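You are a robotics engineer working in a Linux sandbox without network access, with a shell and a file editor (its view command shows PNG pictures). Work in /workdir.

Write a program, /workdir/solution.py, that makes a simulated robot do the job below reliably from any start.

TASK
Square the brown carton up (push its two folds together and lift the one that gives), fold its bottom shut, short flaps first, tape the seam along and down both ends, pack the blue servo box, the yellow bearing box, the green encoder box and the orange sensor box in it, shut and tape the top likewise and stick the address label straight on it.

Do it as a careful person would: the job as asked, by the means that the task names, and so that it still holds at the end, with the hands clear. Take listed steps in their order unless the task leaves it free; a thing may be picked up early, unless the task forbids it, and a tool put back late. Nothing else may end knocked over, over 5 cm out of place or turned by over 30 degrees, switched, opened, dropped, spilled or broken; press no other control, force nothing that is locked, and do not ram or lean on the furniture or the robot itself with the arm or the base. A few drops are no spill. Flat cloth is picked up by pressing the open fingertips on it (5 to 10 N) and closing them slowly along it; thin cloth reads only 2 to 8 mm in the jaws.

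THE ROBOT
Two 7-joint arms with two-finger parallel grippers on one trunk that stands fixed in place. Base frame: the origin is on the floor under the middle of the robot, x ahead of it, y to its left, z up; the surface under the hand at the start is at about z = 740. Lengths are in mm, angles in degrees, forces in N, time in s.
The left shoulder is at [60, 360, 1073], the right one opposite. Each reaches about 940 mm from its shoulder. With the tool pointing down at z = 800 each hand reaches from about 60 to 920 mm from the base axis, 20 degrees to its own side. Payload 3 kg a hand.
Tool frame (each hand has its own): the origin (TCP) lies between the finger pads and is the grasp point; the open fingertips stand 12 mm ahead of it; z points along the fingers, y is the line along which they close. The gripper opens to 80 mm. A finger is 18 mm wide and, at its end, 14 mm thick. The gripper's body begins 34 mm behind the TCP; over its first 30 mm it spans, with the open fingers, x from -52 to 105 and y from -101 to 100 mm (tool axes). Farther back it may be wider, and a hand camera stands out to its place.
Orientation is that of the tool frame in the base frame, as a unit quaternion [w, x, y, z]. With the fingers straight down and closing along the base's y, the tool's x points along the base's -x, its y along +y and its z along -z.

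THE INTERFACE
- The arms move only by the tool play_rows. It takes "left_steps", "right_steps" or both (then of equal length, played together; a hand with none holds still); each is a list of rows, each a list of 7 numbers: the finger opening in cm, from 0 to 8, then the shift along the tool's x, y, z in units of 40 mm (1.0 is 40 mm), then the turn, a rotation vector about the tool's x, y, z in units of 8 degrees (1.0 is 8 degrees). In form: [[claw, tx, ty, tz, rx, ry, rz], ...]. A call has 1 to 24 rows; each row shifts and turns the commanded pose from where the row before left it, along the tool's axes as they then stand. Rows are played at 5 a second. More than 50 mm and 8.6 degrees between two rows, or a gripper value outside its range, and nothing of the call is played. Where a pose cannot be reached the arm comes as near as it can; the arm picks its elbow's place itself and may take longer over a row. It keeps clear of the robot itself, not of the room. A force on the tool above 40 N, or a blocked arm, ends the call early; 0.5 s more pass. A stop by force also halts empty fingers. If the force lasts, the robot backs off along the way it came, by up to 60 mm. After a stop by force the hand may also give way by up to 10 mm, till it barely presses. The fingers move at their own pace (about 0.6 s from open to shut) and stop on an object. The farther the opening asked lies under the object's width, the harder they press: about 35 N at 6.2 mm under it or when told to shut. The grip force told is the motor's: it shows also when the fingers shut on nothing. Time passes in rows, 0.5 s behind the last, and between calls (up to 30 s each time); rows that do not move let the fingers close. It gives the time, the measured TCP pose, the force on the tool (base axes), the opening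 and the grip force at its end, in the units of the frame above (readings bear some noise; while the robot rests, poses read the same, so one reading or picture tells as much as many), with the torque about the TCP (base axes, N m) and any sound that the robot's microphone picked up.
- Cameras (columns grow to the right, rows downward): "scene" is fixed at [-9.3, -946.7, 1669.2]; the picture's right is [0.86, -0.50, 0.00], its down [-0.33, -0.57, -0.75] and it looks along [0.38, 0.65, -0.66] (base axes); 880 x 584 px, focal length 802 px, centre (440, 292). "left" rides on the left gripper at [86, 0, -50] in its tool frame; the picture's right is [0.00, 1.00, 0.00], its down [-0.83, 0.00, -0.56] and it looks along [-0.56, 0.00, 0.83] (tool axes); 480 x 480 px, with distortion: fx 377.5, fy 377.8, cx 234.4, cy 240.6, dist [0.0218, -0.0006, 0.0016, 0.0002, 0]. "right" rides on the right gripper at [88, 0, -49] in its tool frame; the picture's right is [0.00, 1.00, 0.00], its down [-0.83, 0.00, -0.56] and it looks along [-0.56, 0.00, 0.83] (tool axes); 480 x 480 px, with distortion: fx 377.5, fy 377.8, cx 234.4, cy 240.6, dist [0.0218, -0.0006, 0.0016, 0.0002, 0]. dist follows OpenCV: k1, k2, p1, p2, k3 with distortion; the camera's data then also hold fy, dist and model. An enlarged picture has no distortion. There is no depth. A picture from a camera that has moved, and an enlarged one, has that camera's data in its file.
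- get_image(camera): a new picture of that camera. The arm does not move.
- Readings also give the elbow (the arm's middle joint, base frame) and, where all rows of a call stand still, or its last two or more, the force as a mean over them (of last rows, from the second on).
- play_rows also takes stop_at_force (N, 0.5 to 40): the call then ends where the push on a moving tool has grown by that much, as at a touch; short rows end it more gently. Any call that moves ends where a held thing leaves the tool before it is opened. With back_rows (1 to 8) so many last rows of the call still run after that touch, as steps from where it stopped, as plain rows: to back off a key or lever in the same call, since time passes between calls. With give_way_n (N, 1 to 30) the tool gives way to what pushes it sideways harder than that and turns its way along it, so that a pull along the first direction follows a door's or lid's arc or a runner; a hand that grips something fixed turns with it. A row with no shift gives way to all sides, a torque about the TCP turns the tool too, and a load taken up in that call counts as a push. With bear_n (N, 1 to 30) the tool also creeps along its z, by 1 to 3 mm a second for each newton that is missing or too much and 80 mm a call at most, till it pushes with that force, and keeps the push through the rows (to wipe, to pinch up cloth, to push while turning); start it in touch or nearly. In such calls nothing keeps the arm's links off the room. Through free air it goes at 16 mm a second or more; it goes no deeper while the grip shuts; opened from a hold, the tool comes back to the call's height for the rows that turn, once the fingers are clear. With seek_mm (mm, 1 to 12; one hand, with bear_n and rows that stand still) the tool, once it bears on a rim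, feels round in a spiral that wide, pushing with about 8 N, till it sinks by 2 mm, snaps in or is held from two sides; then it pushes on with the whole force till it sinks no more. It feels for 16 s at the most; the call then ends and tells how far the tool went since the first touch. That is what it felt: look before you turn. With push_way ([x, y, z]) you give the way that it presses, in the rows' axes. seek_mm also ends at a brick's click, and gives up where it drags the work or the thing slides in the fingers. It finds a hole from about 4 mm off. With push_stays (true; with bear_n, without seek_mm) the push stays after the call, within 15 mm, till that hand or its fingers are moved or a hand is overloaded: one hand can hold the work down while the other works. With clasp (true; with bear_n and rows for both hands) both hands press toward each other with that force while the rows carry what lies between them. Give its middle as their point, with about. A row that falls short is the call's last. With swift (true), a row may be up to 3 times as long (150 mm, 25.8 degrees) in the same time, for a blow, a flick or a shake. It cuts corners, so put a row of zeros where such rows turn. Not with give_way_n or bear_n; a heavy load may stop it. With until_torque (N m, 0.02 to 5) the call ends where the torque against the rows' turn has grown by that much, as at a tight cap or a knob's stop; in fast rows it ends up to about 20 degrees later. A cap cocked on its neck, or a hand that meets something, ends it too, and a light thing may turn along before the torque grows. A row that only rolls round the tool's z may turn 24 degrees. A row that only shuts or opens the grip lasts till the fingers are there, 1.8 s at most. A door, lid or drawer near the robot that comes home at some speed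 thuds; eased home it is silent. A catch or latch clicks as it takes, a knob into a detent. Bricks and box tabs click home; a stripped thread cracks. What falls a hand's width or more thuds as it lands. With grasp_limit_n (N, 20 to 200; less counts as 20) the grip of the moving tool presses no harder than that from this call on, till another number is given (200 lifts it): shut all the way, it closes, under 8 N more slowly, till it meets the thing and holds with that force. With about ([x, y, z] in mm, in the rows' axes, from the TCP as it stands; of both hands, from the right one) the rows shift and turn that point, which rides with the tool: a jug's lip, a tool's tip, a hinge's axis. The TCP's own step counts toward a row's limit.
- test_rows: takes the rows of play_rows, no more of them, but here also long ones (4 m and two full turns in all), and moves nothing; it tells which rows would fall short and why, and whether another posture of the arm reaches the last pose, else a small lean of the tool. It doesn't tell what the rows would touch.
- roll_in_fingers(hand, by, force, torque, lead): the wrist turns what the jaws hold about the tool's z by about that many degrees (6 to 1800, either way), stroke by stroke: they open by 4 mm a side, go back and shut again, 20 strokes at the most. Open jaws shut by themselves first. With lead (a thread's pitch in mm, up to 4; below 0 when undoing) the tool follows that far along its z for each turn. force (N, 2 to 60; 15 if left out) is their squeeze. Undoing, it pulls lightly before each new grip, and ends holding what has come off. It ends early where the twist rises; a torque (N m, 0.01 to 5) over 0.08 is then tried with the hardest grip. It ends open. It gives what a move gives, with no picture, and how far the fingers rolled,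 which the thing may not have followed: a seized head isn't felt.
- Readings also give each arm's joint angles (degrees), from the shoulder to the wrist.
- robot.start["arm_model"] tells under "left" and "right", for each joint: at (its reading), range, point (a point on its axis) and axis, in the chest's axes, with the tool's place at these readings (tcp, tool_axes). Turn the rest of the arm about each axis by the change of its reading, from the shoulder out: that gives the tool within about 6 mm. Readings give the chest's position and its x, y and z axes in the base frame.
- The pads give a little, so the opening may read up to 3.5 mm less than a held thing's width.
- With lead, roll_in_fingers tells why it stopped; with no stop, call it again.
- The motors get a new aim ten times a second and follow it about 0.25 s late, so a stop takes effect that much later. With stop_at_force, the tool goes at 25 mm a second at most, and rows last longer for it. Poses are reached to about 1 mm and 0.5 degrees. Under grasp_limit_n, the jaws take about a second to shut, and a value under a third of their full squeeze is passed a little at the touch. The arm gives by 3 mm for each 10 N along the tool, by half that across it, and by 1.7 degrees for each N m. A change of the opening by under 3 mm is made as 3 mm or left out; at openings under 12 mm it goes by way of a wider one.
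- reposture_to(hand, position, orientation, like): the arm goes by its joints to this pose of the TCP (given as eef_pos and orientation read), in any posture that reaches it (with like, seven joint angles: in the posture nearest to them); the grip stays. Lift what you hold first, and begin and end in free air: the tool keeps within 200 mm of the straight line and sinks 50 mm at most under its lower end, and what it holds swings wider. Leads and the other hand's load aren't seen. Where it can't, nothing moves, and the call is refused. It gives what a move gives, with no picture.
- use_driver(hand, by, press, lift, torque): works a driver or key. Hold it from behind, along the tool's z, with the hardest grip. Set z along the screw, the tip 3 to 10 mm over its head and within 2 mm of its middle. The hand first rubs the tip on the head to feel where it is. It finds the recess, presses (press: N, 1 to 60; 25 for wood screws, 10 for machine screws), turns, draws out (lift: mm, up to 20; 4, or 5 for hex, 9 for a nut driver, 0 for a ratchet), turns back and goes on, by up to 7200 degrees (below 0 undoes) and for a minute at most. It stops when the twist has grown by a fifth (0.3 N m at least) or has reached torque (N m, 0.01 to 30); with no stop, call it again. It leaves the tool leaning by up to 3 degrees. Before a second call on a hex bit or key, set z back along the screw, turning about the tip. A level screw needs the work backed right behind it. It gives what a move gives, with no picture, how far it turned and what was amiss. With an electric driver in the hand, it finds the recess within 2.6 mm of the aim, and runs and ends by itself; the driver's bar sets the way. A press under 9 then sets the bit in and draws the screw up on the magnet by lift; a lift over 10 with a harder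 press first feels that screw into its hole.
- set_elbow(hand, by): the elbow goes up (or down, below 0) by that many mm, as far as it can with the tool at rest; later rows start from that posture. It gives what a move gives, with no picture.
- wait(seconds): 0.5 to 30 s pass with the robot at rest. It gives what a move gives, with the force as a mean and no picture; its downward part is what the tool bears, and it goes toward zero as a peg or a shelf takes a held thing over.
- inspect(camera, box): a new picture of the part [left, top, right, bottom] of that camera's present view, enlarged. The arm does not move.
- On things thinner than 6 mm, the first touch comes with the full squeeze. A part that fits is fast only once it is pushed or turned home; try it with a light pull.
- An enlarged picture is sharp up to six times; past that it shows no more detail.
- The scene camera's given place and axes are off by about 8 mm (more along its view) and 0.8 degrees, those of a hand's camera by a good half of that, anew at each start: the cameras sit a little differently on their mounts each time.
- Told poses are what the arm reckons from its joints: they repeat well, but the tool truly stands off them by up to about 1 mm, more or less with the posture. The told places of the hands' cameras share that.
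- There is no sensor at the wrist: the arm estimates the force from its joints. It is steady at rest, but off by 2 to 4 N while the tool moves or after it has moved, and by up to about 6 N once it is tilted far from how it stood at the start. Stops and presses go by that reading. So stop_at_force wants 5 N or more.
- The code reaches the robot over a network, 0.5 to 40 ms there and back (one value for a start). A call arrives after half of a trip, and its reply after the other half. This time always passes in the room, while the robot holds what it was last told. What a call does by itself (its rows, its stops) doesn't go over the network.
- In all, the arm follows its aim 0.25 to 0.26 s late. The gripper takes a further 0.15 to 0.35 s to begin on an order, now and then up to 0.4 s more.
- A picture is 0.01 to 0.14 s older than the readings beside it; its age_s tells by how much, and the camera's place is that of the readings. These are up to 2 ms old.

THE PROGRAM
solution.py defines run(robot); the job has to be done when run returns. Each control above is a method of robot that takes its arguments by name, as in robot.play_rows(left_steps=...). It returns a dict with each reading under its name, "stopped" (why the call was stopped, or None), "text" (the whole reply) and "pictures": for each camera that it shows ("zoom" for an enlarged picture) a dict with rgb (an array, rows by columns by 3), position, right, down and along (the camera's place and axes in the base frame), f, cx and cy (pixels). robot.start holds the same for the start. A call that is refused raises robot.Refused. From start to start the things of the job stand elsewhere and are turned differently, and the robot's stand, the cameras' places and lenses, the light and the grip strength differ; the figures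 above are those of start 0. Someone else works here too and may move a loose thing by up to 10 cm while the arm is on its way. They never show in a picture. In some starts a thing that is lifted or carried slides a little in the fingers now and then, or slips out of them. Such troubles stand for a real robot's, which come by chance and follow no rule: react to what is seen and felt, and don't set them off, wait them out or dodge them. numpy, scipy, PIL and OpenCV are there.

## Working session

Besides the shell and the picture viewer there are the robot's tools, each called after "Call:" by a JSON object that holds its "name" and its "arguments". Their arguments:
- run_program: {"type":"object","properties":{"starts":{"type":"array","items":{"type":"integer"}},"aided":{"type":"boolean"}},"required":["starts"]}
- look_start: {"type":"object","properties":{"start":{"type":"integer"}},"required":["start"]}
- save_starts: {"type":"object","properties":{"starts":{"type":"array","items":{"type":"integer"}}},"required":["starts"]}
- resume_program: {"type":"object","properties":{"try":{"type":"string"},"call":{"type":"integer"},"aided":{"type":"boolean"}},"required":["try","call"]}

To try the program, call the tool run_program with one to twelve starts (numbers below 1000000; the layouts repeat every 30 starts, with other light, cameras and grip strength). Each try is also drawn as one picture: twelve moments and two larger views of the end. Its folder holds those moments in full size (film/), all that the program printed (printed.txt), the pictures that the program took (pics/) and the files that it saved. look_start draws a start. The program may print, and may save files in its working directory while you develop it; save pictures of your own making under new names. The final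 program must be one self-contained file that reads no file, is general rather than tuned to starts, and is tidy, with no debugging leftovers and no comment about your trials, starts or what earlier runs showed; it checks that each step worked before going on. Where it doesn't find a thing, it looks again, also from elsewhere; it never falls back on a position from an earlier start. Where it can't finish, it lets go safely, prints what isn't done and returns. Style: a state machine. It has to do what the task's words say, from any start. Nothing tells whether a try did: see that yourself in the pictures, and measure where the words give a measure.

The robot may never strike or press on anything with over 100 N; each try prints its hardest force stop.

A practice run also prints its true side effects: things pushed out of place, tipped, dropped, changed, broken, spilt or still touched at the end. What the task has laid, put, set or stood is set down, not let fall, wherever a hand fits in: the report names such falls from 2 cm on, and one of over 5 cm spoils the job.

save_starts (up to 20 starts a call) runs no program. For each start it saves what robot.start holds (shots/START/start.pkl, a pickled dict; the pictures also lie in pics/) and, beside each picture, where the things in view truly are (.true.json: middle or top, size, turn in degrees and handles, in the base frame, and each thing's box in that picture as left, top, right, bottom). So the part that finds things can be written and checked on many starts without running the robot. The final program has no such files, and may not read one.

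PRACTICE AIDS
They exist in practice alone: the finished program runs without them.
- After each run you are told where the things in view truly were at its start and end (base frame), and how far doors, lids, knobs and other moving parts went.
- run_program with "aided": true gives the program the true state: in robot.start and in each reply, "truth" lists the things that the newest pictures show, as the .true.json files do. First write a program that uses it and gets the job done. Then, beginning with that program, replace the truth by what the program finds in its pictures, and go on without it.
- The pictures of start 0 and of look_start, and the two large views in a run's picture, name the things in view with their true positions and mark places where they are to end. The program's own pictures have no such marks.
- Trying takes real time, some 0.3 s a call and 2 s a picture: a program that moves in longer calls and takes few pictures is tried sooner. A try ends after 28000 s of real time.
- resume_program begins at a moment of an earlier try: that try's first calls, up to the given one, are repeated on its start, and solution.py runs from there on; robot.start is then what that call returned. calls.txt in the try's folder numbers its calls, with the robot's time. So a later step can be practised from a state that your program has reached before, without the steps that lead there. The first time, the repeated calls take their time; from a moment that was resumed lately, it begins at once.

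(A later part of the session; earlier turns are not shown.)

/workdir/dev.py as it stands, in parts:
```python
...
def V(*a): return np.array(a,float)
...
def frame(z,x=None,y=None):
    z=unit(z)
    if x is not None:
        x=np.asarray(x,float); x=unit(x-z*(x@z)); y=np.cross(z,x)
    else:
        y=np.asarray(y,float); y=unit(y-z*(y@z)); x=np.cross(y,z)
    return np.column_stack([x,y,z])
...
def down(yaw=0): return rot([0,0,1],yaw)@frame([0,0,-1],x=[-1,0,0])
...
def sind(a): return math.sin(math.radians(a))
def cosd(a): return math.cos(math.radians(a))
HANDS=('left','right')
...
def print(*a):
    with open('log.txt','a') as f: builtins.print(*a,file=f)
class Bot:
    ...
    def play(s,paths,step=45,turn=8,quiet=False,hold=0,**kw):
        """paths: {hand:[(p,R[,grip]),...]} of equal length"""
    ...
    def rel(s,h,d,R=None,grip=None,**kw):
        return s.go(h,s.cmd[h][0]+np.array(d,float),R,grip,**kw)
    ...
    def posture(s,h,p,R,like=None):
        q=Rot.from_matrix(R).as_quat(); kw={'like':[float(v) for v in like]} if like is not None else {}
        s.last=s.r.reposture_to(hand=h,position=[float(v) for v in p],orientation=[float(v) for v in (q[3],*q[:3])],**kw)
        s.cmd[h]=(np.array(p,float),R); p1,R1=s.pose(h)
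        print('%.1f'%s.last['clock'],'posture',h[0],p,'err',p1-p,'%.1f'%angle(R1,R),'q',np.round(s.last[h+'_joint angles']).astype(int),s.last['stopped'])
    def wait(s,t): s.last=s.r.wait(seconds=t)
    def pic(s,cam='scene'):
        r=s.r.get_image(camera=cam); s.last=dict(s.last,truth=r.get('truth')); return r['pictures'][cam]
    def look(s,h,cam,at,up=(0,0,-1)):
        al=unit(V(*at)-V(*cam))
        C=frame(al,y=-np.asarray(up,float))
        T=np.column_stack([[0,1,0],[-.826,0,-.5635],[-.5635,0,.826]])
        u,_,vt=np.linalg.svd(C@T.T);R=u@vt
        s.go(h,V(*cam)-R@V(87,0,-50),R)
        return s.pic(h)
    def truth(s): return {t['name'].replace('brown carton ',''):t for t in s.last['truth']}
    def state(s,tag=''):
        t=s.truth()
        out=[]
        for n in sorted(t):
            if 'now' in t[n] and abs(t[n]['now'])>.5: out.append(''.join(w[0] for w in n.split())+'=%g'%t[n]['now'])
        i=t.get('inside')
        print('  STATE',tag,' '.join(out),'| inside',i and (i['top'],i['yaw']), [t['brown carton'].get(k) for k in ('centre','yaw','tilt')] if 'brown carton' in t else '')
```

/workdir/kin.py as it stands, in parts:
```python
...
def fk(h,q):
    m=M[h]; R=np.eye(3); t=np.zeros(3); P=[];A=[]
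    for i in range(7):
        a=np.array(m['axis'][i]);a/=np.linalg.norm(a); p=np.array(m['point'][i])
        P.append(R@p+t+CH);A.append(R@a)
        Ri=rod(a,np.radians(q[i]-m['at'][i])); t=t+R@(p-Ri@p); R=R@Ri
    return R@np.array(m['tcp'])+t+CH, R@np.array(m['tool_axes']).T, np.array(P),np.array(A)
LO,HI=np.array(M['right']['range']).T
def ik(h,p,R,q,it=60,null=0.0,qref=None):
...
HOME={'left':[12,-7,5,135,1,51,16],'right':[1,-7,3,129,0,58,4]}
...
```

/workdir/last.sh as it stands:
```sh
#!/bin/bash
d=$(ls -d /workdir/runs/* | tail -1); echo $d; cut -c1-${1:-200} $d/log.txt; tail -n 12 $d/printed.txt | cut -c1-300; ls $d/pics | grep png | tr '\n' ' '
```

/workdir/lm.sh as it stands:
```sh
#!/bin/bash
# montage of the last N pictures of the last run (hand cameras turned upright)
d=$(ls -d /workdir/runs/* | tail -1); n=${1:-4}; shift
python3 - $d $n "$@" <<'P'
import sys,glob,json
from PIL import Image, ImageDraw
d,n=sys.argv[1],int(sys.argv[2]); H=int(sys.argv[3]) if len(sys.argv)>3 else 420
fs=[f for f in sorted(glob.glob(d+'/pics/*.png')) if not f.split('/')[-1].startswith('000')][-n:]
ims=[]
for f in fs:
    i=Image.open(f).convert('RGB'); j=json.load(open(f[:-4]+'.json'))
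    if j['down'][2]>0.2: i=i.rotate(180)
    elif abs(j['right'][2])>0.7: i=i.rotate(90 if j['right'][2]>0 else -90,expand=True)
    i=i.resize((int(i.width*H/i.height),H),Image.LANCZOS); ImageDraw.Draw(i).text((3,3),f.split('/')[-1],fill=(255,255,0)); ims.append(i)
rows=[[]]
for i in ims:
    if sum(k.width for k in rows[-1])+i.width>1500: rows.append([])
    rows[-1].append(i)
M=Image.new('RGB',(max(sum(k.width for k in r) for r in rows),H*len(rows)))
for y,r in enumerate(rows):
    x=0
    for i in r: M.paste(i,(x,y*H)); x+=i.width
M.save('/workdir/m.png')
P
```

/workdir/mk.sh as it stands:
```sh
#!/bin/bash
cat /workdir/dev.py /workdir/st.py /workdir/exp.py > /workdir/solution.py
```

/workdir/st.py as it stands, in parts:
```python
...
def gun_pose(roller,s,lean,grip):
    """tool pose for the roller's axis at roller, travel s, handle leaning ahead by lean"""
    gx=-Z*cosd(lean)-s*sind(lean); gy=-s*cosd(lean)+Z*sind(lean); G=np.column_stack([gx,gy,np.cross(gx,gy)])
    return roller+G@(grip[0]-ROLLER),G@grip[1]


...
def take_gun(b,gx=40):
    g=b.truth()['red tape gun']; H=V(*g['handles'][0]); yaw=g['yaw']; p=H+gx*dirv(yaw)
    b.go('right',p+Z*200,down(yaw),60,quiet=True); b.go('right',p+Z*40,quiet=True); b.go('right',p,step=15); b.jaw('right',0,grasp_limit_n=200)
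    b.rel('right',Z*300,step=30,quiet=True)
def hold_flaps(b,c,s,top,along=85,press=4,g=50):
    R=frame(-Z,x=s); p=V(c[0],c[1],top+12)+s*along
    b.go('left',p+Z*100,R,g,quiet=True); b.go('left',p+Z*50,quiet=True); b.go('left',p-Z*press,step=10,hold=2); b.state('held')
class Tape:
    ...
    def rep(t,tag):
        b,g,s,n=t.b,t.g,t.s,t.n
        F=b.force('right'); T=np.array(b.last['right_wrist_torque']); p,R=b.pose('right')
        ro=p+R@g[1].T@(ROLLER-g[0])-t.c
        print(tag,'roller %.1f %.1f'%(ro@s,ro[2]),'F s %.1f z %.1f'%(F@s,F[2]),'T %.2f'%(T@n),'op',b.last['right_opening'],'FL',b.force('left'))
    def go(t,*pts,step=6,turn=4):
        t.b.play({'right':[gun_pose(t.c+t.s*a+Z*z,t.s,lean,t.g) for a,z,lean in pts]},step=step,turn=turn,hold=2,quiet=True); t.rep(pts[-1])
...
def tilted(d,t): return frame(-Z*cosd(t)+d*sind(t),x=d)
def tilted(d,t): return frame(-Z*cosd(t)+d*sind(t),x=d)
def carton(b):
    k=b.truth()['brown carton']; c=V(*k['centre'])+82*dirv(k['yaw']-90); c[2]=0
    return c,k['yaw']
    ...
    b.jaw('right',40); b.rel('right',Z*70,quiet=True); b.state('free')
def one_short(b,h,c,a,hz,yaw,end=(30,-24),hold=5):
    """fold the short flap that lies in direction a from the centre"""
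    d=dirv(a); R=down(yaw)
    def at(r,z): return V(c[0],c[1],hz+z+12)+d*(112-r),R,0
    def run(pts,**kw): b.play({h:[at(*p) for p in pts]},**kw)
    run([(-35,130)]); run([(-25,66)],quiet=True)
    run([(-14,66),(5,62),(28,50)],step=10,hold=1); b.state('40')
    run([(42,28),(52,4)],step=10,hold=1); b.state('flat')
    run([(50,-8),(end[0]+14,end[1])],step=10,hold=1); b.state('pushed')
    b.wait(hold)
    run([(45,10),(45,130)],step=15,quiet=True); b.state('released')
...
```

Call:
{"name": "resume_program", "arguments": {"try": "042_start0", "call": 255, "aided": true}}

```text
start 0: the program ran to its end; ended at 581 s after 56 calls; force stops 5, the hardest at 61 N; side effects: none; picture: runs/043_start0/film.png
truly, at the start (base frame, mm): blue servo box middle [451.0, 172.0, 769.0], turned -107.0 degrees; brown carton inside top [358.0, -162.0, 823.0], turned -86.0 degrees; yellow bearing box middle [423.0, 81.0, 763.0], turned -107.0 degrees; green encoder box middle [368.0, 197.0, 766.0], turned -107.0 degrees; orange sensor box middle [341.0, 106.0, 767.0], turned -107.0 degrees; address label middle [556.0, 138.0, 815.0], turned -76.0 degrees; label feeder middle [600.0, 149.0, 777.0], turned -76.0 degrees; picking board middle [391.0, 143.0, 744.0], turned -107.0 degrees; brown carton back top flap middle [506.0, -312.0, 751.0], turned to 0.0 degrees (shut 90.0, open 0.0); brown carton right top flap middle [504.0, -342.0, 745.0], turned to -0.0 degrees (shut 90.0, open 0.0); brown carton back wall middle [415.0, -318.0, 751.0], turned to 178.0 degrees (shut 90.0, open 0.0); brown carton right wall middle [417.0, -349.0, 745.0], turned to 2.0 degrees (shut 90.0, open 0.0); carton leaflet middle [782.0, -169.0, 873.0], turned -86.0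 degrees; red tape gun middle [435.0, -515.0, 769.0], turned -2.0 degrees; brown carton front top flap middle [494.0, -152.0, 742.0], turned to 0.0 degrees (shut 90.0, open 0.0); brown carton left top flap middle [488.0, -122.0, 748.0], turned to 0.0 degrees (shut 90.0, open 0.0)
truly, at the end (base frame, mm): brown carton middle [416.0, -164.0, 792.0], turned 30.0 degrees; blue servo box middle [472.0, -266.0, 767.0], turned -150.0 degrees; yellow bearing box middle [439.0, -205.0, 757.0], turned 30.0 degrees; green encoder box middle [439.0, -204.0, 788.0], turned -60.0 degrees; orange sensor box middle [474.0, -264.0, 805.0], turned -60.0 degrees; address label middle [556.0, 138.0, 815.0], turned -76.0 degrees; brown carton back top flap middle [499.0, -309.0, 884.0], turned to -3.9 degrees (shut 90.0, open 0.0); brown carton front top flap middle [415.0, -162.0, 884.0], turned to -3.8 degrees (shut 90.0, open 0.0); brown carton back wall middle [498.0, -306.0, 792.0], turned to 90.1 degrees (shut 90.0, open 0.0); brown carton right top flap middle [520.0, -199.0, 849.0], turned to 75.9 degrees (shut 90.0, open 0.0); brown carton left top flap middle [394.0, -271.0, 849.0], turned to 75.7 degrees (shut 90.0, open 0.0); red tape gun middle [436.0, -515.0, 769.0], turned -2.0 degrees; brown carton back bottom flap middle [477.0, -271.0, 742.0], turned to 90.0 degrees (shut 90.0, open 0.0); brown carton front bottom flap middle [436.0, -200.0, 742.0], turned to 90.0 degrees (shut 90.0, open 0.0); brown carton right wall middle [554.0, -180.0, 792.0], turned to 89.9 degrees (shut 90.0, open 0.0); brown carton left wall middle [360.0, -291.0, 792.0], turned to 89.9 degrees (shut 90.0, open 0.0)
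truly, parts that move: brown carton back top flap turns from 90 (shut) to 0 (open) degrees: 0 at the start, -92.9 to 10.7 on the way, -3.9 at the end; brown carton right top flap turns from 90 (shut) to 0 (open) degrees: -0 at the start, -0.2 to 128.9 on the way, 75.9 at the end; brown carton back wall turns from 90 (shut) to 0 (open) degrees: 178 at the start, 90.1 to 178 on the way, 90.1 at the end; brown carton right wall turns from 90 (shut) to 0 (open) degrees: 2 at the start, 2 to 89.9 on the way, 89.9 at the end; brown carton front top flap turns from 90 (shut) to 0 (open) degrees: 0 at the start, -92.4 to 10.7 on the way, -3.8 at the end; brown carton left top flap turns from 90 (shut) to 0 (open) degrees: 0 at the start, 0 to 128.6 on the way, 75.7 at the end; brown carton left wall turns from 90 (shut) to 0 (open) degrees: 89.9 at the start, 89.8 to 89.9 on the way, 89.9 at the end; brown carton left bottom flap turns from 90 (shut) to 0 (open) degrees: 89.8 at the start, 89.7 to 89.8 on the way, 89.7 at the end
```

```bash
cd /workdir && ./last.sh 190 | sed -e 's/bbf=[0-9.]* //; s/bw=[0-9.]* //; s/fbf=[0-9.]* //; s/lbf=[0-9.]* //; s/lw=[0-9.]* //; s/rbf=[0-9.]* //; s/rw=[0-9.]* //; s/| inside.*) \[\[/[[/'; ./lm.sh 5 330
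```

```text
/workdir/runs/043_start0
477.4 posture l [ 400.  200. 1050.] err [0.6 0.  0.1] 0.3 q [ 26 -29  -1 151  -1  58 -64] None
479.4 l [ 380.  480. 1080.] err [-0.7  0.1  0.4] 0.4 F [ 1.9 -0.6  0.5] op 53.8 q [  8 -42 -26 152 -18  68 -95]
480.1 posture r [ 440. -400. 1050.] err [-0.1  0.3 -0.2] 0.2 q [ 27 -32 -31 149 -19  61 -80] None
484.4 r [340. 106. 841.] err [ 0.6 -0.4  0.1] 0.1 F [ 0.5  1.  -0.4] op 67.8 q [ 54  38   9  98 -12  80  -5]
486.2 r [340. 106. 781.] err [ 0.1 -0.4  0.1] 0.1 F [ 0.7 -0.2 -1.3] op 67.8 q [ 54  44   9  96 -13  75  -4]
jaw right 0 -> 47.8 21.3 None
493.1 r [ 439. -217.  980.] err [ 0.  -0.4 -0.3] 0.2 F [ 1.   2.2 -2.4] op 47.8 q [ 33  -6   0 140 -31  70 -40]
495.2 r [ 439. -217.  900.] err [ 0.1  0.1 -0.8] 0.2 F [ 1.   0.  -1.1] op 47.8 q [ 32   4   0 142 -35  59 -34]
  STATE  btf=-52.1 ftf=-51.8 | inside None [[439.0, -100.0, 792.0], 0.0, 90]
497.0 r [ 439. -217.  850.] err [-0.3 -0.2 -0.5] 0.2 F [ 0.8  2.7 -2.2] op 47.8 q [ 36  11  -5 142 -37  53 -30]
  STATE  btf=-52.1 | inside None [[439.0, -100.0, 792.0], 0.0, 90]
498.1 r [ 439.  -217.   834.5] err [-0.1 -0.6  0.5] 0.2 F [ 1.2  2.1 -0.5] op 47.8 q [ 36  13  -5 142 -38  51 -29]
  STATE  btf=-52.1 | inside None [[439.0, -100.0, 792.0], 0.0, 90]
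499.2 r [ 439.  -217.   819.5] err [0.2 0.1 0. ] 0.2 F [ 0.5  0.8 -1.6] op 47.8 q [ 36  16  -5 141 -39  49 -28]
  STATE  btf=-52.1 | inside None [[439.0, -100.0, 792.0], 0.0, 90]
jaw right 60 -> 59.8 0.0 None
  STATE  btf=-52.1 ftf=-51.8 | inside None [[439.0, -100.0, 792.0], 0.0, 90]
orange [([439.0, -216.0, 805.0], -90.0, 0)]
505.9 r [ 550. -182.  906.] err [ 0.4 -0.8  1.1] 0.2 F [ 0.3  0.  -1. ] op 39.8 q [ 29  10  -9 133   3  38 -72]
jaw right 0 -> 3.1 35.0 None
511.0 r [ 549.1 -171.2  906. ] err [ 0.6 -0.1  0.9] 0.2 F [ 0.   0.7 -0.6] op 3.2 q [  26   10   -5  132    1   38 -102]
  STATE steered btf=-52.1 ftf=-51.8 [[412.0, -160.0, 792.0], 31.0, 90]
jaw right 40 -> 40.2 0.0 None
  STATE free btf=-52.1 ftf=-51.8 [[412.0, -160.0, 792.0], 31.0, 90]
    [('blu', [471.0, -260.0, 767.0], -149.0, 0), ('yel', [436.0, -200.0, 757.0], 31.0, 0), ('gre', [435.0, -199.0, 788.0], -58.0, 0), ('ora', [472.0, -258.0, 805.0], -58.0, 0)]
[ 454.2 -230.3    0. ] 31.0
522.4 l [ 580.2 -154.6  982. ] err [1.  0.1 0.3] 0.2 F [ 1.8 -0.2 -0.6] op 0.0 q [ 35  39  13  76  -9  66 -10]
525.5 l [ 526.2 -187.   902. ] err [ 0.8 -0.2  3.5] 0.3 F [3.9 0.4 4.7] op 0.0 q [ 39  41  14  84 -11  56  -4]
  STATE 40 btf=-52.1 ftf=-51.8 rtf=33.7 [[406.0, -163.0, 792.0], 31.0, 90]
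527.4 l [ 505.7 -199.4  856. ] err [ 0.6 -1.   2.8] 0.2 F [ 2.4 -2.2  3.6] op 0.0 q [ 41  45  13  85 -12  51  -1]
  STATE flat btf=-52.1 ftf=-51.8 rtf=84.5 [[406.0, -163.0, 792.0], 31.0, 90]
528.9 l [ 512.5 -195.3  828. ] err [-1. -2.  4.] 0.4 F [ 0.1 -2.4  3.6] op 0.0 q [ 41  47  13  85 -12  49  -1]
  STATE pushed btf=-52 ftf=-51.8 rtf=128.1 [[406.0, -163.0, 792.0], 31.0, 90]
  STATE released btf=-52 ftf=-51.8 rtf=75.9 [[411.0, -160.0, 792.0], 31.0, 90]
[ 453.2 -230.3    0. ] 31.0
    [('blu', [470.0, -260.0, 767.0], -149.0, 0), ('yel', [435.0, -200.0, 757.0], 32.0, 0), ('gre', [434.0, -199.0, 788.0], -58.0, 0), ('ora', [472.0, -258.0, 805.0], -58.0, 0)]
538.8 l [ 327.2 -306.   982. ] err [ 0.8 -0.3 -0.2] 0.3 F [ 2.7 -1.  -0.3] op 0.0 q [ 54  36  18  81 -12  65  16]
541.8 l [ 381.2 -273.6  902. ] err [ 0.3 -0.7  3.3] 0.2 F [ 0.1 -1.2  4.5] op 0.0 q [ 51  40  15  87 -12  55  11]
  STATE 40 btf=-52 ftf=-51.8 ltf=34.8 rtf=75.9 | inside None [[414.0, -158.0, 792.0], 32.0, 90]
543.8 l [ 401.8 -261.2  856. ] err [ 0.4 -1.   2.1] 0.2 F [ 0.2 -2.1  2.6] op 0.0 q [ 50  44  14  87 -12  50   9]
  STATE flat btf=-52 ftf=-51.8 ltf=85 rtf=75.9 | inside None [[414.0, -158.0, 792.0], 32.0, 90]
545.3 l [ 394.9 -265.3  828. ] err [2.5 0.1 3.7] 0.2 F [3.  1.9 4.4] op 0.0 q [ 51  46  13  87 -13  48  10]
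  STATE pushed btf=-52 ftf=-51.8 ltf=128 rtf=75.9 | inside None [[414.0, -158.0, 792.0], 32.0, 90]
  STATE released btf=-52 ftf=-51.8 ltf=75.7 rtf=75.9 | inside None [[409.0, -161.0, 792.0], 31.0, 90]
[ 451.2 -231.3    0. ] 31.0
    [('blu', [468.0, -261.0, 767.0], -149.0, 0), ('yel', [433.0, -201.0, 757.0], 31.0, 0), ('gre', [432.0, -200.0, 788.0], -58.0, 0), ('ora', [470.0, -259.0, 805.0], -58.0, 0)]
563.8 l [351.6 -65.5 957.9] err [ 0.9  0.  -0.2] 0.2 F [ 1.  -0.8 -0.4] op 69.5 q [ 140  -38  -94  143 -149   24  -68]
563.8 r [ 550.8 -397.1  957.9] err [ 0.1  0.6 -0. ] 0.2 F [-0.9 -0.7  0.8] op 70.2 q [  1  25 -21 107  38  99  25]
565.9 l [367.9 -92.5 869.2] err [ 0.  -0.4 -0.4] 0.2 F [ 0.1 -0.1  0.3] op 69.5 q [ 152  -62 -109  138 -157   37  -81]
565.9 r [ 534.6 -370.1  869.2] err [-0.  -0.4  0.8] 0.3 F [-2.2  0.5 -0.1] op 70.2 q [  2  31 -19 113  42  89  20]
  STATE under btf=-52 ftf=-51.8 ltf=75.7 rtf=75.9 | inside None [[409.0, -161.0, 792.0], 31.0, 90]
568.0 l [ 389.  -127.8  902.5] err [0.4 0.2 0.2] 0.3 F [ 0.6 -0.2 -1.7] op 69.5 q [ 156  -59 -107  132 -149   33  -84]
568.0 r [ 513.4 -334.8  902.5] err [-0.1 -0.3  1.1] 0.2 F [-2.5 -2.5  0. ] op 70.2 q [  5  22 -18 120  42  88  24]
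  STATE -20 btf=-20 ftf=-19.7 ltf=75.7 rtf=75.9 | inside None [[409.0, -161.0, 792.0], 31.0, 90]
  ?? stopped in row 8 (left hand) the force on the tool passed its limit at 49 N (the readings are from after the stop); the commanded pose is now the measured one
  stopped: stopped in row 8 (left hand): the force on the tool passed its limit at 49 N (the readings are from after the stop); the commanded pose is now the mea
570.1 l [ 414.6 -170.2  891.6] err [-12.4  11.3   4.4] 0.5 F [-1.1  3.4  1.5] op 69.5 q [ 160  -65 -108  126 -147   34  -90]
570.1 r [ 487.9 -292.3  891.6] err [  8.9 -17.1   7.1] 0.8 F [ 2.2 -5.   1.8] op 70.2 q [  7  20 -17 125  43  83  24]
  STATE 30 btf=10.4 ftf=10.4 ltf=75.7 rtf=75.9 | inside None [[412.0, -162.0, 792.0], 31.0, 90]
  ?? stopped in row 4 (left hand) the force on the tool passed its limit at 47 N (the readings are from after the stop); the commanded pose is now the measured one
  stopped: stopped in row 4 (left hand): the force on the tool passed its limit at 47 N (the readings are from after the stop); the commanded pose is now the mea
571.2 l [ 428.4 -193.3  884.5] err [-26.1  33.2   5.8] 0.8 F [-2.3  5.2  1.4] op 69.5 q [ 161  -66 -109  125 -147   34  -90]
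571.2 r [ 474.1 -269.3  884.5] err [ 25.3 -41.6  10.3] 1.4 F [ 0.6 -6.9  1.4] op 70.2 q [  7  20 -17 125  43  83  24]
  STATE 60 btf=10.5 ftf=10.5 ltf=75.8 rtf=75.9 | inside None [[413.0, -163.0, 792.0], 31.0, 90]
  ?? stopped in row 3 (left hand) the force on the tool passed its limit at 61 N (the readings are from after the stop); the commanded pose is now the measured one
  stopped: stopped in row 3 (left hand): the force on the tool passed its limit at 61 N (the readings are from after the stop); the commanded pose is now the mea
572.3 l [ 429.8 -195.6  859.8] err [-29.8  33.9  27.3] 1.2 F [-2.7  6.8  1.9] op 69.5 q [ 161  -67 -109  125 -147   34  -91]
572.3 r [ 472.7 -267.   859.8] err [ 26.4 -45.6  33.2] 2.2 F [-0.3 -6.8  0.4] op 70.2 q [  7  20 -17 126  43  82  24]
  STATE 90 btf=10.5 ftf=10.5 ltf=75.8 rtf=75.9 | inside None [[414.0, -163.0, 792.0], 30.0, 90]
  ?? stopped in row 4 (left hand) the force on the tool passed its limit at 58 N (the readings are from after the stop); the commanded pose is now the measured one
  stopped: stopped in row 4 (left hand): the force on the tool passed its limit at 58 N (the readings are from after the stop); the commanded pose is now the mea
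573.5 l [ 429.6 -195.3  851.9] err [-29.9  32.6  28.3] 1.4 F [-2.7  5.5  0.3] op 69.5 q [ 161  -70 -109  125 -148   35  -93]
573.5 r [ 472.9 -267.3  851.9] err [ 27.2 -48.3  35.3] 2.8 F [ 0.7 -7.6  0.9] op 70.2 q [  7  20 -17 126  43  81  23]
  STATE 100 btf=10.4 ftf=10.5 ltf=75.8 rtf=75.9 | inside None [[416.0, -165.0, 792.0], 30.0, 90]
  ?? stopped in row 3 (left hand) the force on the tool passed its limit at 44 N (the readings are from after the stop); the commanded pose is now the measured one
  stopped: stopped in row 3 (left hand): the force on the tool passed its limit at 44 N (the readings are from after the stop); the commanded pose is now the mea
  STATE off btf=10.7 ftf=10.7 ltf=76.1 rtf=76.1 | inside None [[416.0, -164.0, 792.0], 30.0, 90]
[ 457. -235.    0.] 30.0
    [('blu', [472.0, -266.0, 767.0], -150.0, 0), ('yel', [439.0, -205.0, 757.0], 30.0, 0), ('gre', [439.0, -204.0, 788.0], -60.0, 0), ('ora', [474.0, -264.0, 805.0], -60.0, 0)]
311_left.png 316_scene.png 330_right.png 339_scene.png 348_left.png 357_left.png 371_scene.png 
```

```bash
cd /workdir
grep -E "^[0-9.]+ [lr] " runs/026_start0/log.txt | cut -c1-150 | head -14; grep -n "get_image" runs/043_start0/calls.txt | tail -6
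```

```text
117.8 r [ 522.  -215.6  989. ] err [ 0.4  0.1 -0.3] 0.0 F [-0.9  1.4 -0.2] op 50.0 q [ 29  -5 -11 137  -1  48 -73]
125.9 r [ 504.7 -264.3  989. ] err [0.7 0.1 0.1] 0.1 F [ 0.5  0.9 -0.7] op 3.4 q [ 22  -9 -10 142  -2  47 -11]
134.9 l [ 439.9 -125.4  970.1] err [-1.4  1.8  1. ] 0.2 F [-2.4  5.4  3.9] op 70.0 q [-13  44  74 137  31 -33 114]
134.9 r [ 500.1 -254.6  970.1] err [ 2.5 -2.6  1.1] 0.3 F [ 1.5 -6.5  3.3] op 70.3 q [ 13   9 -18 128  48  83  35]
136.5 l [ 451.2 -149.8  963. ] err [-1.3  1.5  0.5] 0.6 F [-1.   6.6  3. ] op 70.0 q [ -7  45  70 132  33 -32 111]
136.5 r [ 488.8 -230.2  963. ] err [ 1.9 -2.6  0.7] 0.6 F [ 0.  -8.6  3.5] op 70.3 q [ 14   8 -16 132  50  80  36]
138.0 l [ 452.4 -152.2  938.3] err [-0.8 -0.6  2.3] 0.2 F [ 1.3 -1.8  6.6] op 70.0 q [ -3  46  64 131  25 -33 118]
138.0 r [ 487.6 -227.8  938.3] err [0.7 0.5 1.8] 0.1 F [-2.   0.4  6.5] op 70.3 q [ 15  10 -16 132  51  78  34]
138.9 l [ 452.2 -151.9  930.4] err [-0.2 -0.8  7.3] 0.8 F [ 0.9 -1.3 15.3] op 70.0 q [ -4  47  64 131  24 -33 118]
138.9 r [ 487.8 -228.1  930.4] err [ 1.9 -0.   7.2] 0.1 F [-1.7  0.3 21. ] op 70.3 q [ 15  11 -16 132  52  78  33]
259:259 480.1 s get_image
273:273 503.1 s get_image
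281:281 516.4 s get_image
290:290 537.2 s get_image
298:298 553.6 s get_image
311:311 581.5 s get_image
```

```bash
cd /workdir && cat >> kin.py <<'E'
def branches(h,p,R,n=60,seed=0,top=6):
    """distinct well-centred postures for a pose"""
    rng=np.random.default_rng(seed); out=[]
    for i in range(n):
        q=np.array(HOME[h],float)+rng.normal(0,1,7)*[30,30,40,20,110,40,80]; q=np.clip(q,LO+5,HI-5)
        q,e=ik(h,p,R,q,it=80,null=.05,qref=np.r_[HOME[h][:4],q[4:]])
        q,e=ik(h,p,R,q,it=30)
        if e>.5 or abs(q[0])>90 or abs(q[2])>100: continue
        if any(np.abs(q-o).max()<35 for o in out): continue
        out.append(q)
    out.sort(key=lambda q:-np.minimum(q-LO,HI-q).min())
    for q in out[:top]:
        P=fk(h,q)[2]; print(h[0],'q',np.round(q).astype(int).tolist(),'margin %d'%np.minimum(q-LO,HI-q).min(),'elbow',np.round(P[3]).astype(int),'wrist',np.round(P[5]).astype(int))
    return out
E
cat > k3.py <<'E'
exec(open('dev.py').read().split('import builtins')[0])
from kin import *
def dirv(a): return V(cosd(a),sind(a),0)
c=V(455,-230,0); n=dirv(-58)
for up in (1,-1):
  for pitch in (35,50):
    R=frame(n*cosd(pitch)-Z*sind(pitch),x=Z*up)
    for d,z in ((200,950),(45,850),(45,930)):
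        print(up,pitch,d,z); branches('left',c-n*d+Z*z,R,n=30,top=2)
E
python3 k3.py
```

```text
1 35 200 950
l q [-27, -51, 92, 148, 143, 38, 79] margin 21 elbow [-123  174 1269] wrist [ 191   29 1083]
1 35 45 850
l q [8, 47, 47, 111, -159, 22, -55] margin 5 elbow [ 321  265 1245] wrist [ 418  -35 1010]
l q [80, 36, -23, 110, 164, 19, 28] margin 0 elbow [ 134  122 1284] wrist [ 330 -108 1032]
1 35 45 930
l q [11, 34, 43, 111, -152, 13, -50] margin 11 elbow [ 270  260 1303] wrist [ 416  -40 1095]
l q [73, 26, -15, 109, 162, 10, 24] margin 2 elbow [ 143  166 1322] wrist [ 336 -106 1115]
1 50 200 950
l q [77, 5, -15, 133, 144, -3, 40] margin 20 elbow [ 105  259 1380] wrist [ 258  -21 1152]
l q [-28, -46, 92, 145, 113, 33, 99] margin 19 elbow [-101  179 1292] wrist [ 199   16 1099]
1 50 45 850
l q [8, 48, 45, 110, -116, 16, -96] margin 47 elbow [ 323  266 1241] wrist [ 431  -27 1003]
l q [67, 37, -4, 102, 129, -2, 57] margin 31 elbow [ 167  127 1275] wrist [ 318 -149 1039]
1 50 45 930
l q [15, 32, 36, 114, -93, 7, -108] margin 39 elbow [ 265  257 1306] wrist [ 421  -17 1071]
l q [50, 26, -3, 118, -64, -9, -124] margin 24 elbow [ 200  200 1321] wrist [ 403   -8 1057]
-1 35 200 950
l q [-28, -43, 92, 147, 145, 33, -110] margin 19 elbow [ -92  186 1303] wrist [ 198   25 1093]
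l q [-41, 43, 86, 145, -148, 28, 108] margin 10 elbow [ 280  441 1301] wrist [ 338  114 1091]
-1 35 45 850
l q [-3, 58, 58, 113, -153, 27, 107] margin 10 elbow [ 355  307 1203] wrist [420 -16 990]
l q [80, 36, -23, 109, 164, 19, -152] margin 0 elbow [ 134  122 1284] wrist [ 330 -108 1032]
-1 35 45 930
l q [-4, 45, 59, 114, -142, 20, 107] margin 12 elbow [ 318  308 1267] wrist [ 420  -16 1070]
l q [70, 26, -12, 109, 164, 9, -160] margin 0 elbow [ 150  170 1323] wrist [ 340 -104 1116]
-1 50 200 950
l q [-30, -31, 94, 143, 113, 21, -89] margin 30 elbow [ -45  204 1340] wrist [ 203    7 1107]
l q [77, 5, -15, 133, 144, -3, -140] margin 19 elbow [ 105  259 1380] wrist [ 258  -21 1152]
-1 50 45 850
l q [74, 37, -12, 104, 122, 2, -112] margin 34 elbow [ 146  119 1275] wrist [ 305 -144 1030]
l q [21, 41, 29, 107, -118, 7, 95] margin 23 elbow [ 290  227 1263] wrist [ 438  -38 1014]
-1 50 45 930
l q [22, 30, 28, 114, -90, 3, 72] margin 35 elbow [ 251  243 1311] wrist [ 421  -17 1072]
l q [80, 27, -17, 114, 89, 1, -79] margin 34 elbow [ 121  153 1318] wrist [ 280 -113 1077]
```

```bash
cd /workdir && python3 - <<'E'
s=open('st.py').read()
s=s[:s.index('def one_short')]
s+='''def one_short(b,h,c,a,hz,yaw,end=(23,-37),hold=5):
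    """fold the short flap that lies in direction a from the centre"""
    d=dirv(a); R=tilted(-dirv(yaw),10)
    def at(r,z): return V(c[0],c[1],hz+z)+d*(112-r)-R@V(-9,0,12),R,0
    def run(pts,**kw): b.play({h:[at(*p) for p in pts]},**kw)
    run([(-35,130)]); run([(-25,72)],quiet=True)
    run([(-14,72),(5,70),(28,58)],step=10,hold=1); b.state('40')
    run([(46,32),(54,4)],step=10,hold=1); b.state('flat')
    run([(52,-15),(end[0]+14,end[1])],step=10,hold=1); b.state('pushed')
    b.wait(hold)
    run([(45,10),(45,130)],step=15,quiet=True); b.state('released')
def close_long(b,c,a,hz,th0,last=95,hold=3,lean=22):
    w=dirv(a+90)
    def at(h,rho,th,off=2,back=0):
        n=w if h=='left' else -w; R=tilted(n,-lean)
        e=lambda t:Z*cosd(t)-n*sind(t)
        P=e(th)*rho if th>=-lean else e(th)*81-e(-lean)*(81-rho)
        return V(c[0],c[1],hz)+n*82+P+off*e(th-90)+back*e(-lean)-R@V(-9,0,12),R,70
    def run(pts,**kw): b.play({h:[at(h,*p) for p in pts] for h in HANDS},**kw)
    run([(62,th0-18,2,90)]); run([(62,th0-18)],step=20,hold=1); b.state('under')
    ths=[t for t in (-55,-40,-22,0,15,30,45,60,75,90,last) if t>th0-10]
    for i in range(0,len(ths),3):
        run([(np.interp(t,[0,90],[62,42]),t) for t in ths[i:i+3]],step=10,hold=1); b.state(ths[i:i+3])
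    b.wait(hold)
    run([(45,70),(50,45),(60,20,10),(60,0,20,80)],step=15,quiet=True); b.state('off')
def tape(b,c,s,top,tilt=32,side=63):
    c=V(c[0],c[1],top); t=Tape(b,c,s); n=t.n; go=t.go; g=t.g
    b.go('right',*gun_pose(c-s*160+Z*100+n*130,s,0,g))
    hold_flaps(b,c,s,top)
    b.go('right',*gun_pose(c-s*145+Z*30,s,0,g),quiet=True)
    b.go('right',*gun_pose(c-s*135-Z*50,s,0,g),hold=2); t.rep('start')
    go((-119,-50,0)); go((-119,-5,0)); go((-119,3,5),(-116,8,15),(-110,10,25)); go((-85,10,25))
    b.rel('left',Z*30,step=10,quiet=True); b.state('left off')
    p=c-n*side; R=tilted(-n,-tilt)
    b.play({'left':[(p+Z*60-n*40,R,40),(p+Z*15-R@V(9,0,12),R)]})
    b.go('left',p-Z*4-R@V(9,0,12),step=8,hold=2); b.state('left side')
    go(*[(a,10,np.interp(a,[-70,0],[25,45])) for a in (-70,-50,-30,0)],step=8); go((100,10,45),step=8)
    go((110,10,50),(117,7,55),(121,4,58),(121,-4,58)); go((118,-10,58),(115,-20,58)); go((115,-60,58)); go((130,-55,55))
    b.rel('left',Z*40,step=15,quiet=True); b.rel('left',Z*60-n*100,quiet=True)
    go((150,-40,45)); go((160,0,30)); go((160,40,30)); go((160,80,10))
'''
open('st.py','w').write(s)
E
cat > exp.py <<'E'
def boxes(b): print('   ',[(n[:3],v['centre'],v['yaw'],v['tilt']) for n,v in b.truth().items() if n.endswith('box')])
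def run(robot):
    b=Bot(robot); c,a=carton(b)
    b.posture('right',V(480,-520,1080),down(45))
    b.posture('left',V(480,100,1080),down(-58),[20,0,0,125,0,55,-20])
    one_short(b,'left',c,a,840,a-90); b.pic('left'); c,a=carton(b); print(c,a); boxes(b)
    one_short(b,'left',c,a+180,840,a-90); b.pic('left'); c,a=carton(b); print(c,a); boxes(b)
    b.go('left',V(400,0,1080),quiet=True)
    close_long(b,c,a,843.5,-52); b.pic(); c,a=carton(b); print(c,a); boxes(b)
    b.go('left',[440,120,1100],down(0),quiet=True); b.go('right',[500,-450,1100],down(0),quiet=True); b.pic('right')
    take_gun(b); tape(b,c,-dirv(a),845.5)
    s=-dirv(a); n=np.cross(Z,s); c[2]=845
    b.look('left',c-n*120+Z*250,c); b.pic()
    b.state()
E
./mk.sh
cat > lc.sh <<'E'
#!/bin/bash
/workdir/last.sh 260 | sed -e 's/bbf=[0-9.]* //; s/bw=[0-9.]* //; s/fbf=[0-9.]* //; s/lbf=[0-9.]* //; s/lw=[0-9.]* //; s/rbf=[0-9.]* //; s/rw=[0-9.]* //; s/| inside.*) \[\[/[[/; s/| inside None//' | cut -c1-${1:-150}
E
chmod +x lc.sh
```

```text
(no output)
```

Call:
{"name": "resume_program", "arguments": {"try": "043_start0", "call": 281, "aided": true}}

```text
start 0: the program ran to its end; ended at 652 s after 64 calls; force stops 0; side effects: sp gun is still touched; picture: runs/044_start0/film.png
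truly, at the start (base frame, mm): blue servo box middle [451.0, 172.0, 769.0], turned -107.0 degrees; brown carton inside top [358.0, -162.0, 823.0], turned -86.0 degrees; yellow bearing box middle [423.0, 81.0, 763.0], turned -107.0 degrees; green encoder box middle [368.0, 197.0, 766.0], turned -107.0 degrees; orange sensor box middle [341.0, 106.0, 767.0], turned -107.0 degrees; address label middle [556.0, 138.0, 815.0], turned -76.0 degrees; label feeder middle [600.0, 149.0, 777.0], turned -76.0 degrees; picking board middle [391.0, 143.0, 744.0], turned -107.0 degrees; brown carton back top flap middle [506.0, -312.0, 751.0], turned to 0.0 degrees (shut 90.0, open 0.0); brown carton right top flap middle [504.0, -342.0, 745.0], turned to -0.0 degrees (shut 90.0, open 0.0); brown carton back wall middle [415.0, -318.0, 751.0], turned to 178.0 degrees (shut 90.0, open 0.0); brown carton right wall middle [417.0, -349.0, 745.0], turned to 2.0 degrees (shut 90.0, open 0.0); carton leaflet middle [782.0, -169.0, 873.0], turned -86.0 degrees; red tape gun middle [435.0, -515.0, 769.0], turned -2.0 degrees; brown carton front top flap middle [494.0, -152.0, 742.0], turned to 0.0 degrees (shut 90.0, open 0.0); brown carton left top flap middle [488.0, -122.0, 748.0], turned to 0.0 degrees (shut 90.0, open 0.0)
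truly, at the end (base frame, mm): brown carton middle [374.0, -185.0, 792.0], turned 34.0 degrees; blue servo box middle [437.0, -283.0, 767.0], turned -146.0 degrees; green encoder box middle [399.0, -224.0, 788.0], turned -56.0 degrees; orange sensor box middle [439.0, -281.0, 805.0], turned -56.0 degrees; red tape gun middle [339.0, -305.0, 1075.0], turned 26.0 degrees; brown carton front top flap middle [392.0, -212.0, 868.0], turned to 52.6 degrees (shut 90.0, open 0.0); brown carton back top flap middle [449.0, -297.0, 872.0], turned to 45.0 degrees (shut 90.0, open 0.0); brown carton right top flap middle [479.0, -214.0, 839.0], turned to 90.5 degrees (shut 90.0, open 0.0); brown carton left top flap middle [361.0, -293.0, 839.0], turned to 90.1 degrees (shut 90.0, open 0.0); brown carton right wall middle [513.0, -191.0, 792.0], turned to 89.8 degrees (shut 90.0, open 0.0); brown carton back wall middle [465.0, -321.0, 792.0], turned to 90.2 degrees (shut 90.0, open 0.0); brown carton left wall middle [327.0, -315.0, 792.0], turned to 89.8 degrees (shut 90.0, open 0.0); brown carton right bottom flap middle [479.0, -214.0, 745.0], turned to 89.7 degrees (shut 90.0, open 0.0); brown carton left bottom flap middle [361.0, -293.0, 745.0], turned to 89.7 degrees (shut 90.0, open 0.0); carton leaflet middle [782.0, -169.0, 873.0], turned -86.0 degrees; picking board middle [391.0, 143.0, 744.0], turned -107.0 degrees
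truly, parts that move: brown carton back top flap turns from 90 (shut) to 0 (open) degrees: 0 at the start, -52.1 to 90.3 on the way, 45 at the end; brown carton right top flap turns from 90 (shut) to 0 (open) degrees: -0 at the start, -0.2 to 152.8 on the way, 90.5 at the end; brown carton back wall turns from 90 (shut) to 0 (open) degrees: 178 at the start, 90.1 to 178 on the way, 90.2 at the end; brown carton right wall turns from 90 (shut) to 0 (open) degrees: 2 at the start, 2 to 89.9 on the way, 89.8 at the end; brown carton front top flap turns from 90 (shut) to 0 (open) degrees: 0 at the start, -51.8 to 90.3 on the way, 52.6 at the end; brown carton left top flap turns from 90 (shut) to 0 (open) degrees: 0 at the start, 0 to 151.6 on the way, 90.1 at the end; brown carton left wall turns from 90 (shut) to 0 (open) degrees: 89.9 at the start, 89.8 to 89.9 on the way, 89.8 at the end; brown carton front bottom flap turns from 90 (shut) to 0 (open) degrees: 90.1 at the start, 90 to 90.1 on the way, 90 at the end
```

```bash
cd /workdir && ./lc.sh; ./lm.sh 6 330
```

```text
/workdir/runs/044_start0
517.9 posture r [ 480. -520. 1080.] err [-0.1 -0.4 -0.3] 0.3 q [  3 -19 -23 136  -8  62 -60] None
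520.4 posture l [ 480.  100. 1080.] err [ 0.4 -0.3  0.2] 0.2 q [ 26  -9   5 128   1  62 -27] None
523.1 l [ 576.7 -148.8  983.4] err [0.2 1.4 0.1] 0.1 F [1.5 0.  0.8] op 0.0 q [ 39  45  10  62 -10  83 -10]
526.9 l [ 522.7 -181.2  911.4] err [ 0.3 -0.2  3.2] 0.1 F [ 5.1 -0.2  3.2] op 0.0 q [ 42  46  11  72 -10  73  -4]
  STATE 40 btf=-52.1 ftf=-51.8 rtf=28.6 [[404.0, -164.0, 792.0], 31.0, 90]
529.0 l [ 500.5 -194.6  857.4] err [-1.1 -1.4  2.1] 0.1 F [ 0.5 -1.7  2.2] op 0.0 q [45 49 10 75 -9 67 -3]
  STATE flat btf=-52.1 ftf=-51.8 rtf=84.6 [[404.0, -164.0, 792.0], 31.0, 90]
530.8 l [ 515.  -185.8  816.4] err [-1.  -1.9  3.3] 0.1 F [ 0.7 -4.4  4.7] op 0.0 q [ 44  53   9  74 -10  64  -4]
  STATE pushed btf=-52 ftf=-51.8 rtf=152.2 [[405.0, -164.0, 792.0], 31.0, 90]
  STATE released btf=-52 ftf=-51.8 rtf=90.9 [[414.0, -157.0, 792.0], 32.0, 90]
[ 457.5 -226.5    0. ] 32.0
    [('blu', [474.0, -258.0, 767.0], -148.0, 0), ('yel', [438.0, -197.0, 757.0], 32.0, 0), ('gre', [438.0, -197.0, 788.0], -58.0, 0), ('ora', [476.0, 
540.8 l [ 329.2 -298.7  983.4] err [ 0.2 -0.1  0.4] 0.3 F [ 1.5  0.  -0.4] op 0.0 q [58 42 14 68 -8 81 14]
543.8 l [ 382.6 -265.3  911.4] err [ 0.4 -0.6  3.4] 0.2 F [ 0.6 -2.2  4.6] op 0.0 q [53 44 13 75 -9 72  9]
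  STATE 40 btf=-52 ftf=-51.8 ltf=29.6 rtf=90.8  [[420.0, -154.0, 792.0], 32.0, 90]
546.0 l [ 404.7 -251.5  857.4] err [2.2 0.1 2.9] 0.4 F [ 4.3 -1.1  2.8] op 0.0 q [ 52  48  12  77 -10  66   7]
  STATE flat btf=-52 ftf=-51.8 ltf=84.1 rtf=90.8  [[420.0, -154.0, 792.0], 32.0, 90]
547.7 l [ 390.3 -260.5  816.4] err [ 2.3 -0.2  3.5] 0.1 F [3.1 0.  5.3] op 0.0 q [ 53  52  12  76 -10  63   9]
  STATE pushed btf=-52 ftf=-51.8 ltf=151.6 rtf=90.8  [[420.0, -155.0, 792.0], 32.0, 90]
  STATE released btf=-52 ftf=-51.7 ltf=90.2 rtf=90.8  [[408.0, -161.0, 792.0], 32.0, 90]
[ 451.5 -230.5    0. ] 32.0
    [('blu', [467.0, -261.0, 767.0], -149.0, 0), ('yel', [432.0, -201.0, 757.0], 32.0, 0), ('gre', [432.0, -200.0, 788.0], -58.0, 0), ('ora', [469.0, 
560.8 l [346.4 -62.4 942.9] err [-0.5  0.3  0.5] 0.1 F [ 1.6 -0.7  0.2] op 69.5 q [ 40   0  16 149   4   9  -5]
560.8 r [ 556.5 -398.7  942.9] err [ 0.1  0.7 -0.4] 0.3 F [ 0.6  0.8 -1.4] op 70.2 q [  15   11  -26  125   23   64 -146]
562.6 l [364.3 -91.  859.5] err [-0.3  0.1  0.6] 0.1 F [ 0.6 -0.6  0.1] op 69.5 q [ 49  18   5 142 -12  -1   7]
562.6 r [ 538.6 -370.1  859.5] err [-0.1 -0.4  0.1] 0.2 F [-0.4  0.3 -0.6] op 70.2 q [  15   17  -21  130   30   52 -150]
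  STATE under btf=-52 ftf=-51.7 ltf=90.2 rtf=90.8  [[408.0, -161.0, 792.0], 32.0, 90]
565.1 l [ 387.9 -128.8  908. ] err [-0.6  0.4  0.7] 0.2 F [ 0.5  0.6 -0.7] op 69.6 q [ 47  15   8 134  -6   9   2]
565.1 r [ 515.  -332.2  908. ] err [-0.   0.  -0.3] 0.3 F [-0.7 -0.6  0.2] op 70.1 q [  19    7  -21  136   26   54 -142]
  STATE [-55, -40, -22] btf=-22.2 ftf=-22.3 ltf=90.1 rtf=90.8  [[408.0, -161.0, 792.0], 32.0, 90]
567.2 l [ 414.9 -172.1  900.2] err [-0.5 -0.1  1. ] 0.2 F [-0.3  1.2  1.2] op 69.6 q [ 48  23   7 123  -7  12   3]
567.2 r [ 488.  -289.   900.2] err [-0.2 -0.3  0.3] 0.2 F [ 0.  -0.7  4.3] op 70.3 q [  21    3  -18  142   27   50 -139]
  STATE [0, 15, 30] btf=29.3 ftf=28.9 ltf=90.1 rtf=90.8  [[408.0, -161.0, 792.0], 32.0, 90]
569.2 l [ 424.1 -186.8  864.9] err [ 1.  -0.9  6.1] 0.5 F [ 2.5 -2.3  7. ] op 69.5 q [ 50  29   6 119  -8  10   4]
569.2 r [ 478.8 -274.3  864.9] err [0.1 1.2 3.5] 0.2 F [-2.2  1.9  8.7] op 70.0 q [  22    7  -16  143   32   45 -141]
  STATE [45, 60, 75] btf=72 ftf=68.1 ltf=90.1 rtf=90.8  [[408.0, -161.0, 792.0], 32.0, 90]
570.5 l [ 423.5 -185.7  849.6] err [ 1.7 -2.2  9.6] 0.8 F [ 5.7 -4.  14.4] op 69.5 q [ 50  30   5 119  -9   8   5]
570.5 r [ 479.4 -275.3  849.6] err [-0.6  2.8  9.1] 0.4 F [-7.6  5.3 27. ] op 70.0 q [  22    9  -15  143   33   44 -143]
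  STATE [90, 95] btf=90.3 ftf=90.3 ltf=90.6 rtf=90.8  [[408.0, -161.0, 792.0], 32.0, 90]
  STATE off btf=50.1 ftf=50.1 ltf=90.1 rtf=90.8  [[408.0, -161.0, 792.0], 32.0, 90]
[ 451.5 -230.5    0. ] 32.0
    [('blu', [468.0, -261.0, 767.0], -148.0, 0), ('yel', [432.0, -201.0, 757.0], 32.0, 0), ('gre', [432.0, -200.0, 788.0], -58.0, 0), ('ora', [469.0, 
587.3 r [ 382.  -530.4  769. ] err [0.3 0.8 0. ] 0.2 F [ 0.1  1.  -0.4] op 60.2 q [-14  17  -8 159  26   5 -45]
jaw right 0 -> 21.8 35.3 None
594.5 r [ 684.  -238.5 1138.5] err [-0.2  0.2 -0.6] 0.3 F [-2.9 -4.2 -4.1] op 21.8 q [ -5  46  -6  64  77 129  63]
  !! left hand out of reach, approached as far as the arm can row 10 (row 10: the arm would meet the other arm; short by 42.0 mm and 3.0 degrees)
  !! left hand out of reach, approached as far as the arm can row 1 (row 1: the arm would meet the other arm; short by 38.0 mm and 0.0 degrees)
  !! left hand out of reach, approached as far as the arm can row 1 (row 1: the arm would meet the other arm; short by 10.0 mm and 0.0 degrees)
598.5 l [ 379.4 -275.6  853.5] err [  6.3  40.4 120. ] 0.0 F [ 0.9 -1.2  0. ] op 49.4 q [48 29 16 94 -9 58 95]
  STATE held btf=50.1 ftf=50.1 ltf=90.1 rtf=90.8  [[408.0, -161.0, 792.0], 32.0, 90]
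601.1 r [ 593.9 -141.5  988.5] err [-0.3  0.7  0.2] 0.2 F [-1.3 -2.7 -2.5] op 21.8 q [ -1  39   3  96  66 110  41]
start roller -135.1 -49.8 F s 2.5 z -2.5 T 0.08 op 21.8 FL [ 1.5 -0.1 -0.6]
(-119, -50, 0) roller -121.4 -50.6 F s 1.7 z -2.2 T 0.42 op 21.8 FL [ 1.5 -0.1 -0.6]
(-119, -5, 0) roller -120.9 -5.5 F s 2.6 z -3.0 T 0.17 op 21.8 FL [ 1.4 -0.1 -0.6]
(-110, 10, 25) roller -110.5 10.0 F s 1.5 z -1.1 T 0.00 op 21.8 FL [ 2.  -0.3 -0.5]
(-85, 10, 25) roller -91.8 11.3 F s -13.8 z -3.9 T 0.50 op 21.8 FL [-10.3  -9.8   0. ]
  STATE left off btf=49.9 ftf=51.8 ltf=89.8 rtf=90.5  [[376.0, -186.0, 792.0], 34.0, 90]
616.1 l [ 418.7 -178.2  875.4] err [0.2 0.4 0.2] 0.6 F [2.2 0.8 0.3] op 39.8 q [ 43  29   6 121 -50  -3  40]
617.7 l [ 418.7 -178.2  856.4] err [ 1.6 -1.6  5.8] 0.7 F [ 3.8 -4.2 11.3] op 39.8 q [ 48  31   0 120 -52  -6  43]
  STATE left side btf=49.9 ftf=82.6 ltf=89.8 rtf=90.5  [[376.0, -186.0, 792.0], 34.0, 90]
(0, 10, np.float64(45.0)) roller -1.3 11.4 F s 3.7 z 2.8 T 0.36 op 21.8 FL [ 1.5 -2.5  6.7]
(100, 10, 45) roller 98.9 11.2 F s 4.7 z 2.8 T 0.68 op 21.8 FL [ 1.4 -2.5  6.6]
(121, -4, 58) roller 117.2 0.8 F s 3.5 z 5.7 T 1.24 op 23.0 FL [ 1.4 -2.5  6.7]
(115, -20, 58) roller 110.5 -13.8 F s 6.6 z 8.1 T 1.36 op 24.8 FL [ 1.5 -2.3  6.5]
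(115, -60, 58) roller 109.0 -51.2 F s 5.3 z 8.5 T 1.84 op 30.0 FL [ 1.6 -2.1  6.5]
(130, -55, 55) roller 125.3 -49.0 F s 2.8 z 5.9 T 1.33 op 30.0 FL [ 1.3 -2.1  6.7]
(150, -40, 45) roller 147.6 -38.2 F s 3.7 z 4.1 T 0.60 op 29.8 FL [ 1.1 -1.1 -0.8]
(160, 0, 30) roller 158.4 0.9 F s 4.3 z 1.6 T 0.48 op 23.9 FL [ 2.2 -0.8 -0.3]
(160, 40, 30) roller 159.9 40.3 F s 3.5 z -1.7 T -0.16 op 22.0 FL [ 2.1 -0.5  0.3]
(160, 80, 10) roller 158.6 80.2 F s 5.3 z -1.3 T -0.21 op 21.8 FL [ 2.2 -1.4 -1.1]
651.9 l [ 429.5 -195.3 1032.5] err [-0.3  1.6 -1. ] 1.2 F [ 0.6  7.2 -0.6] op 39.8 q [ 24  36  44  82 -23  81  10]
  STATE  btf=45 ftf=52.6 ltf=90.1 rtf=90.5  [[374.0, -185.0, 792.0], 34.0, 90]
340_scene.png 350_left.png 359_left.png 370_scene.png 373_right.png 407_left.png 408_scene.png 
```

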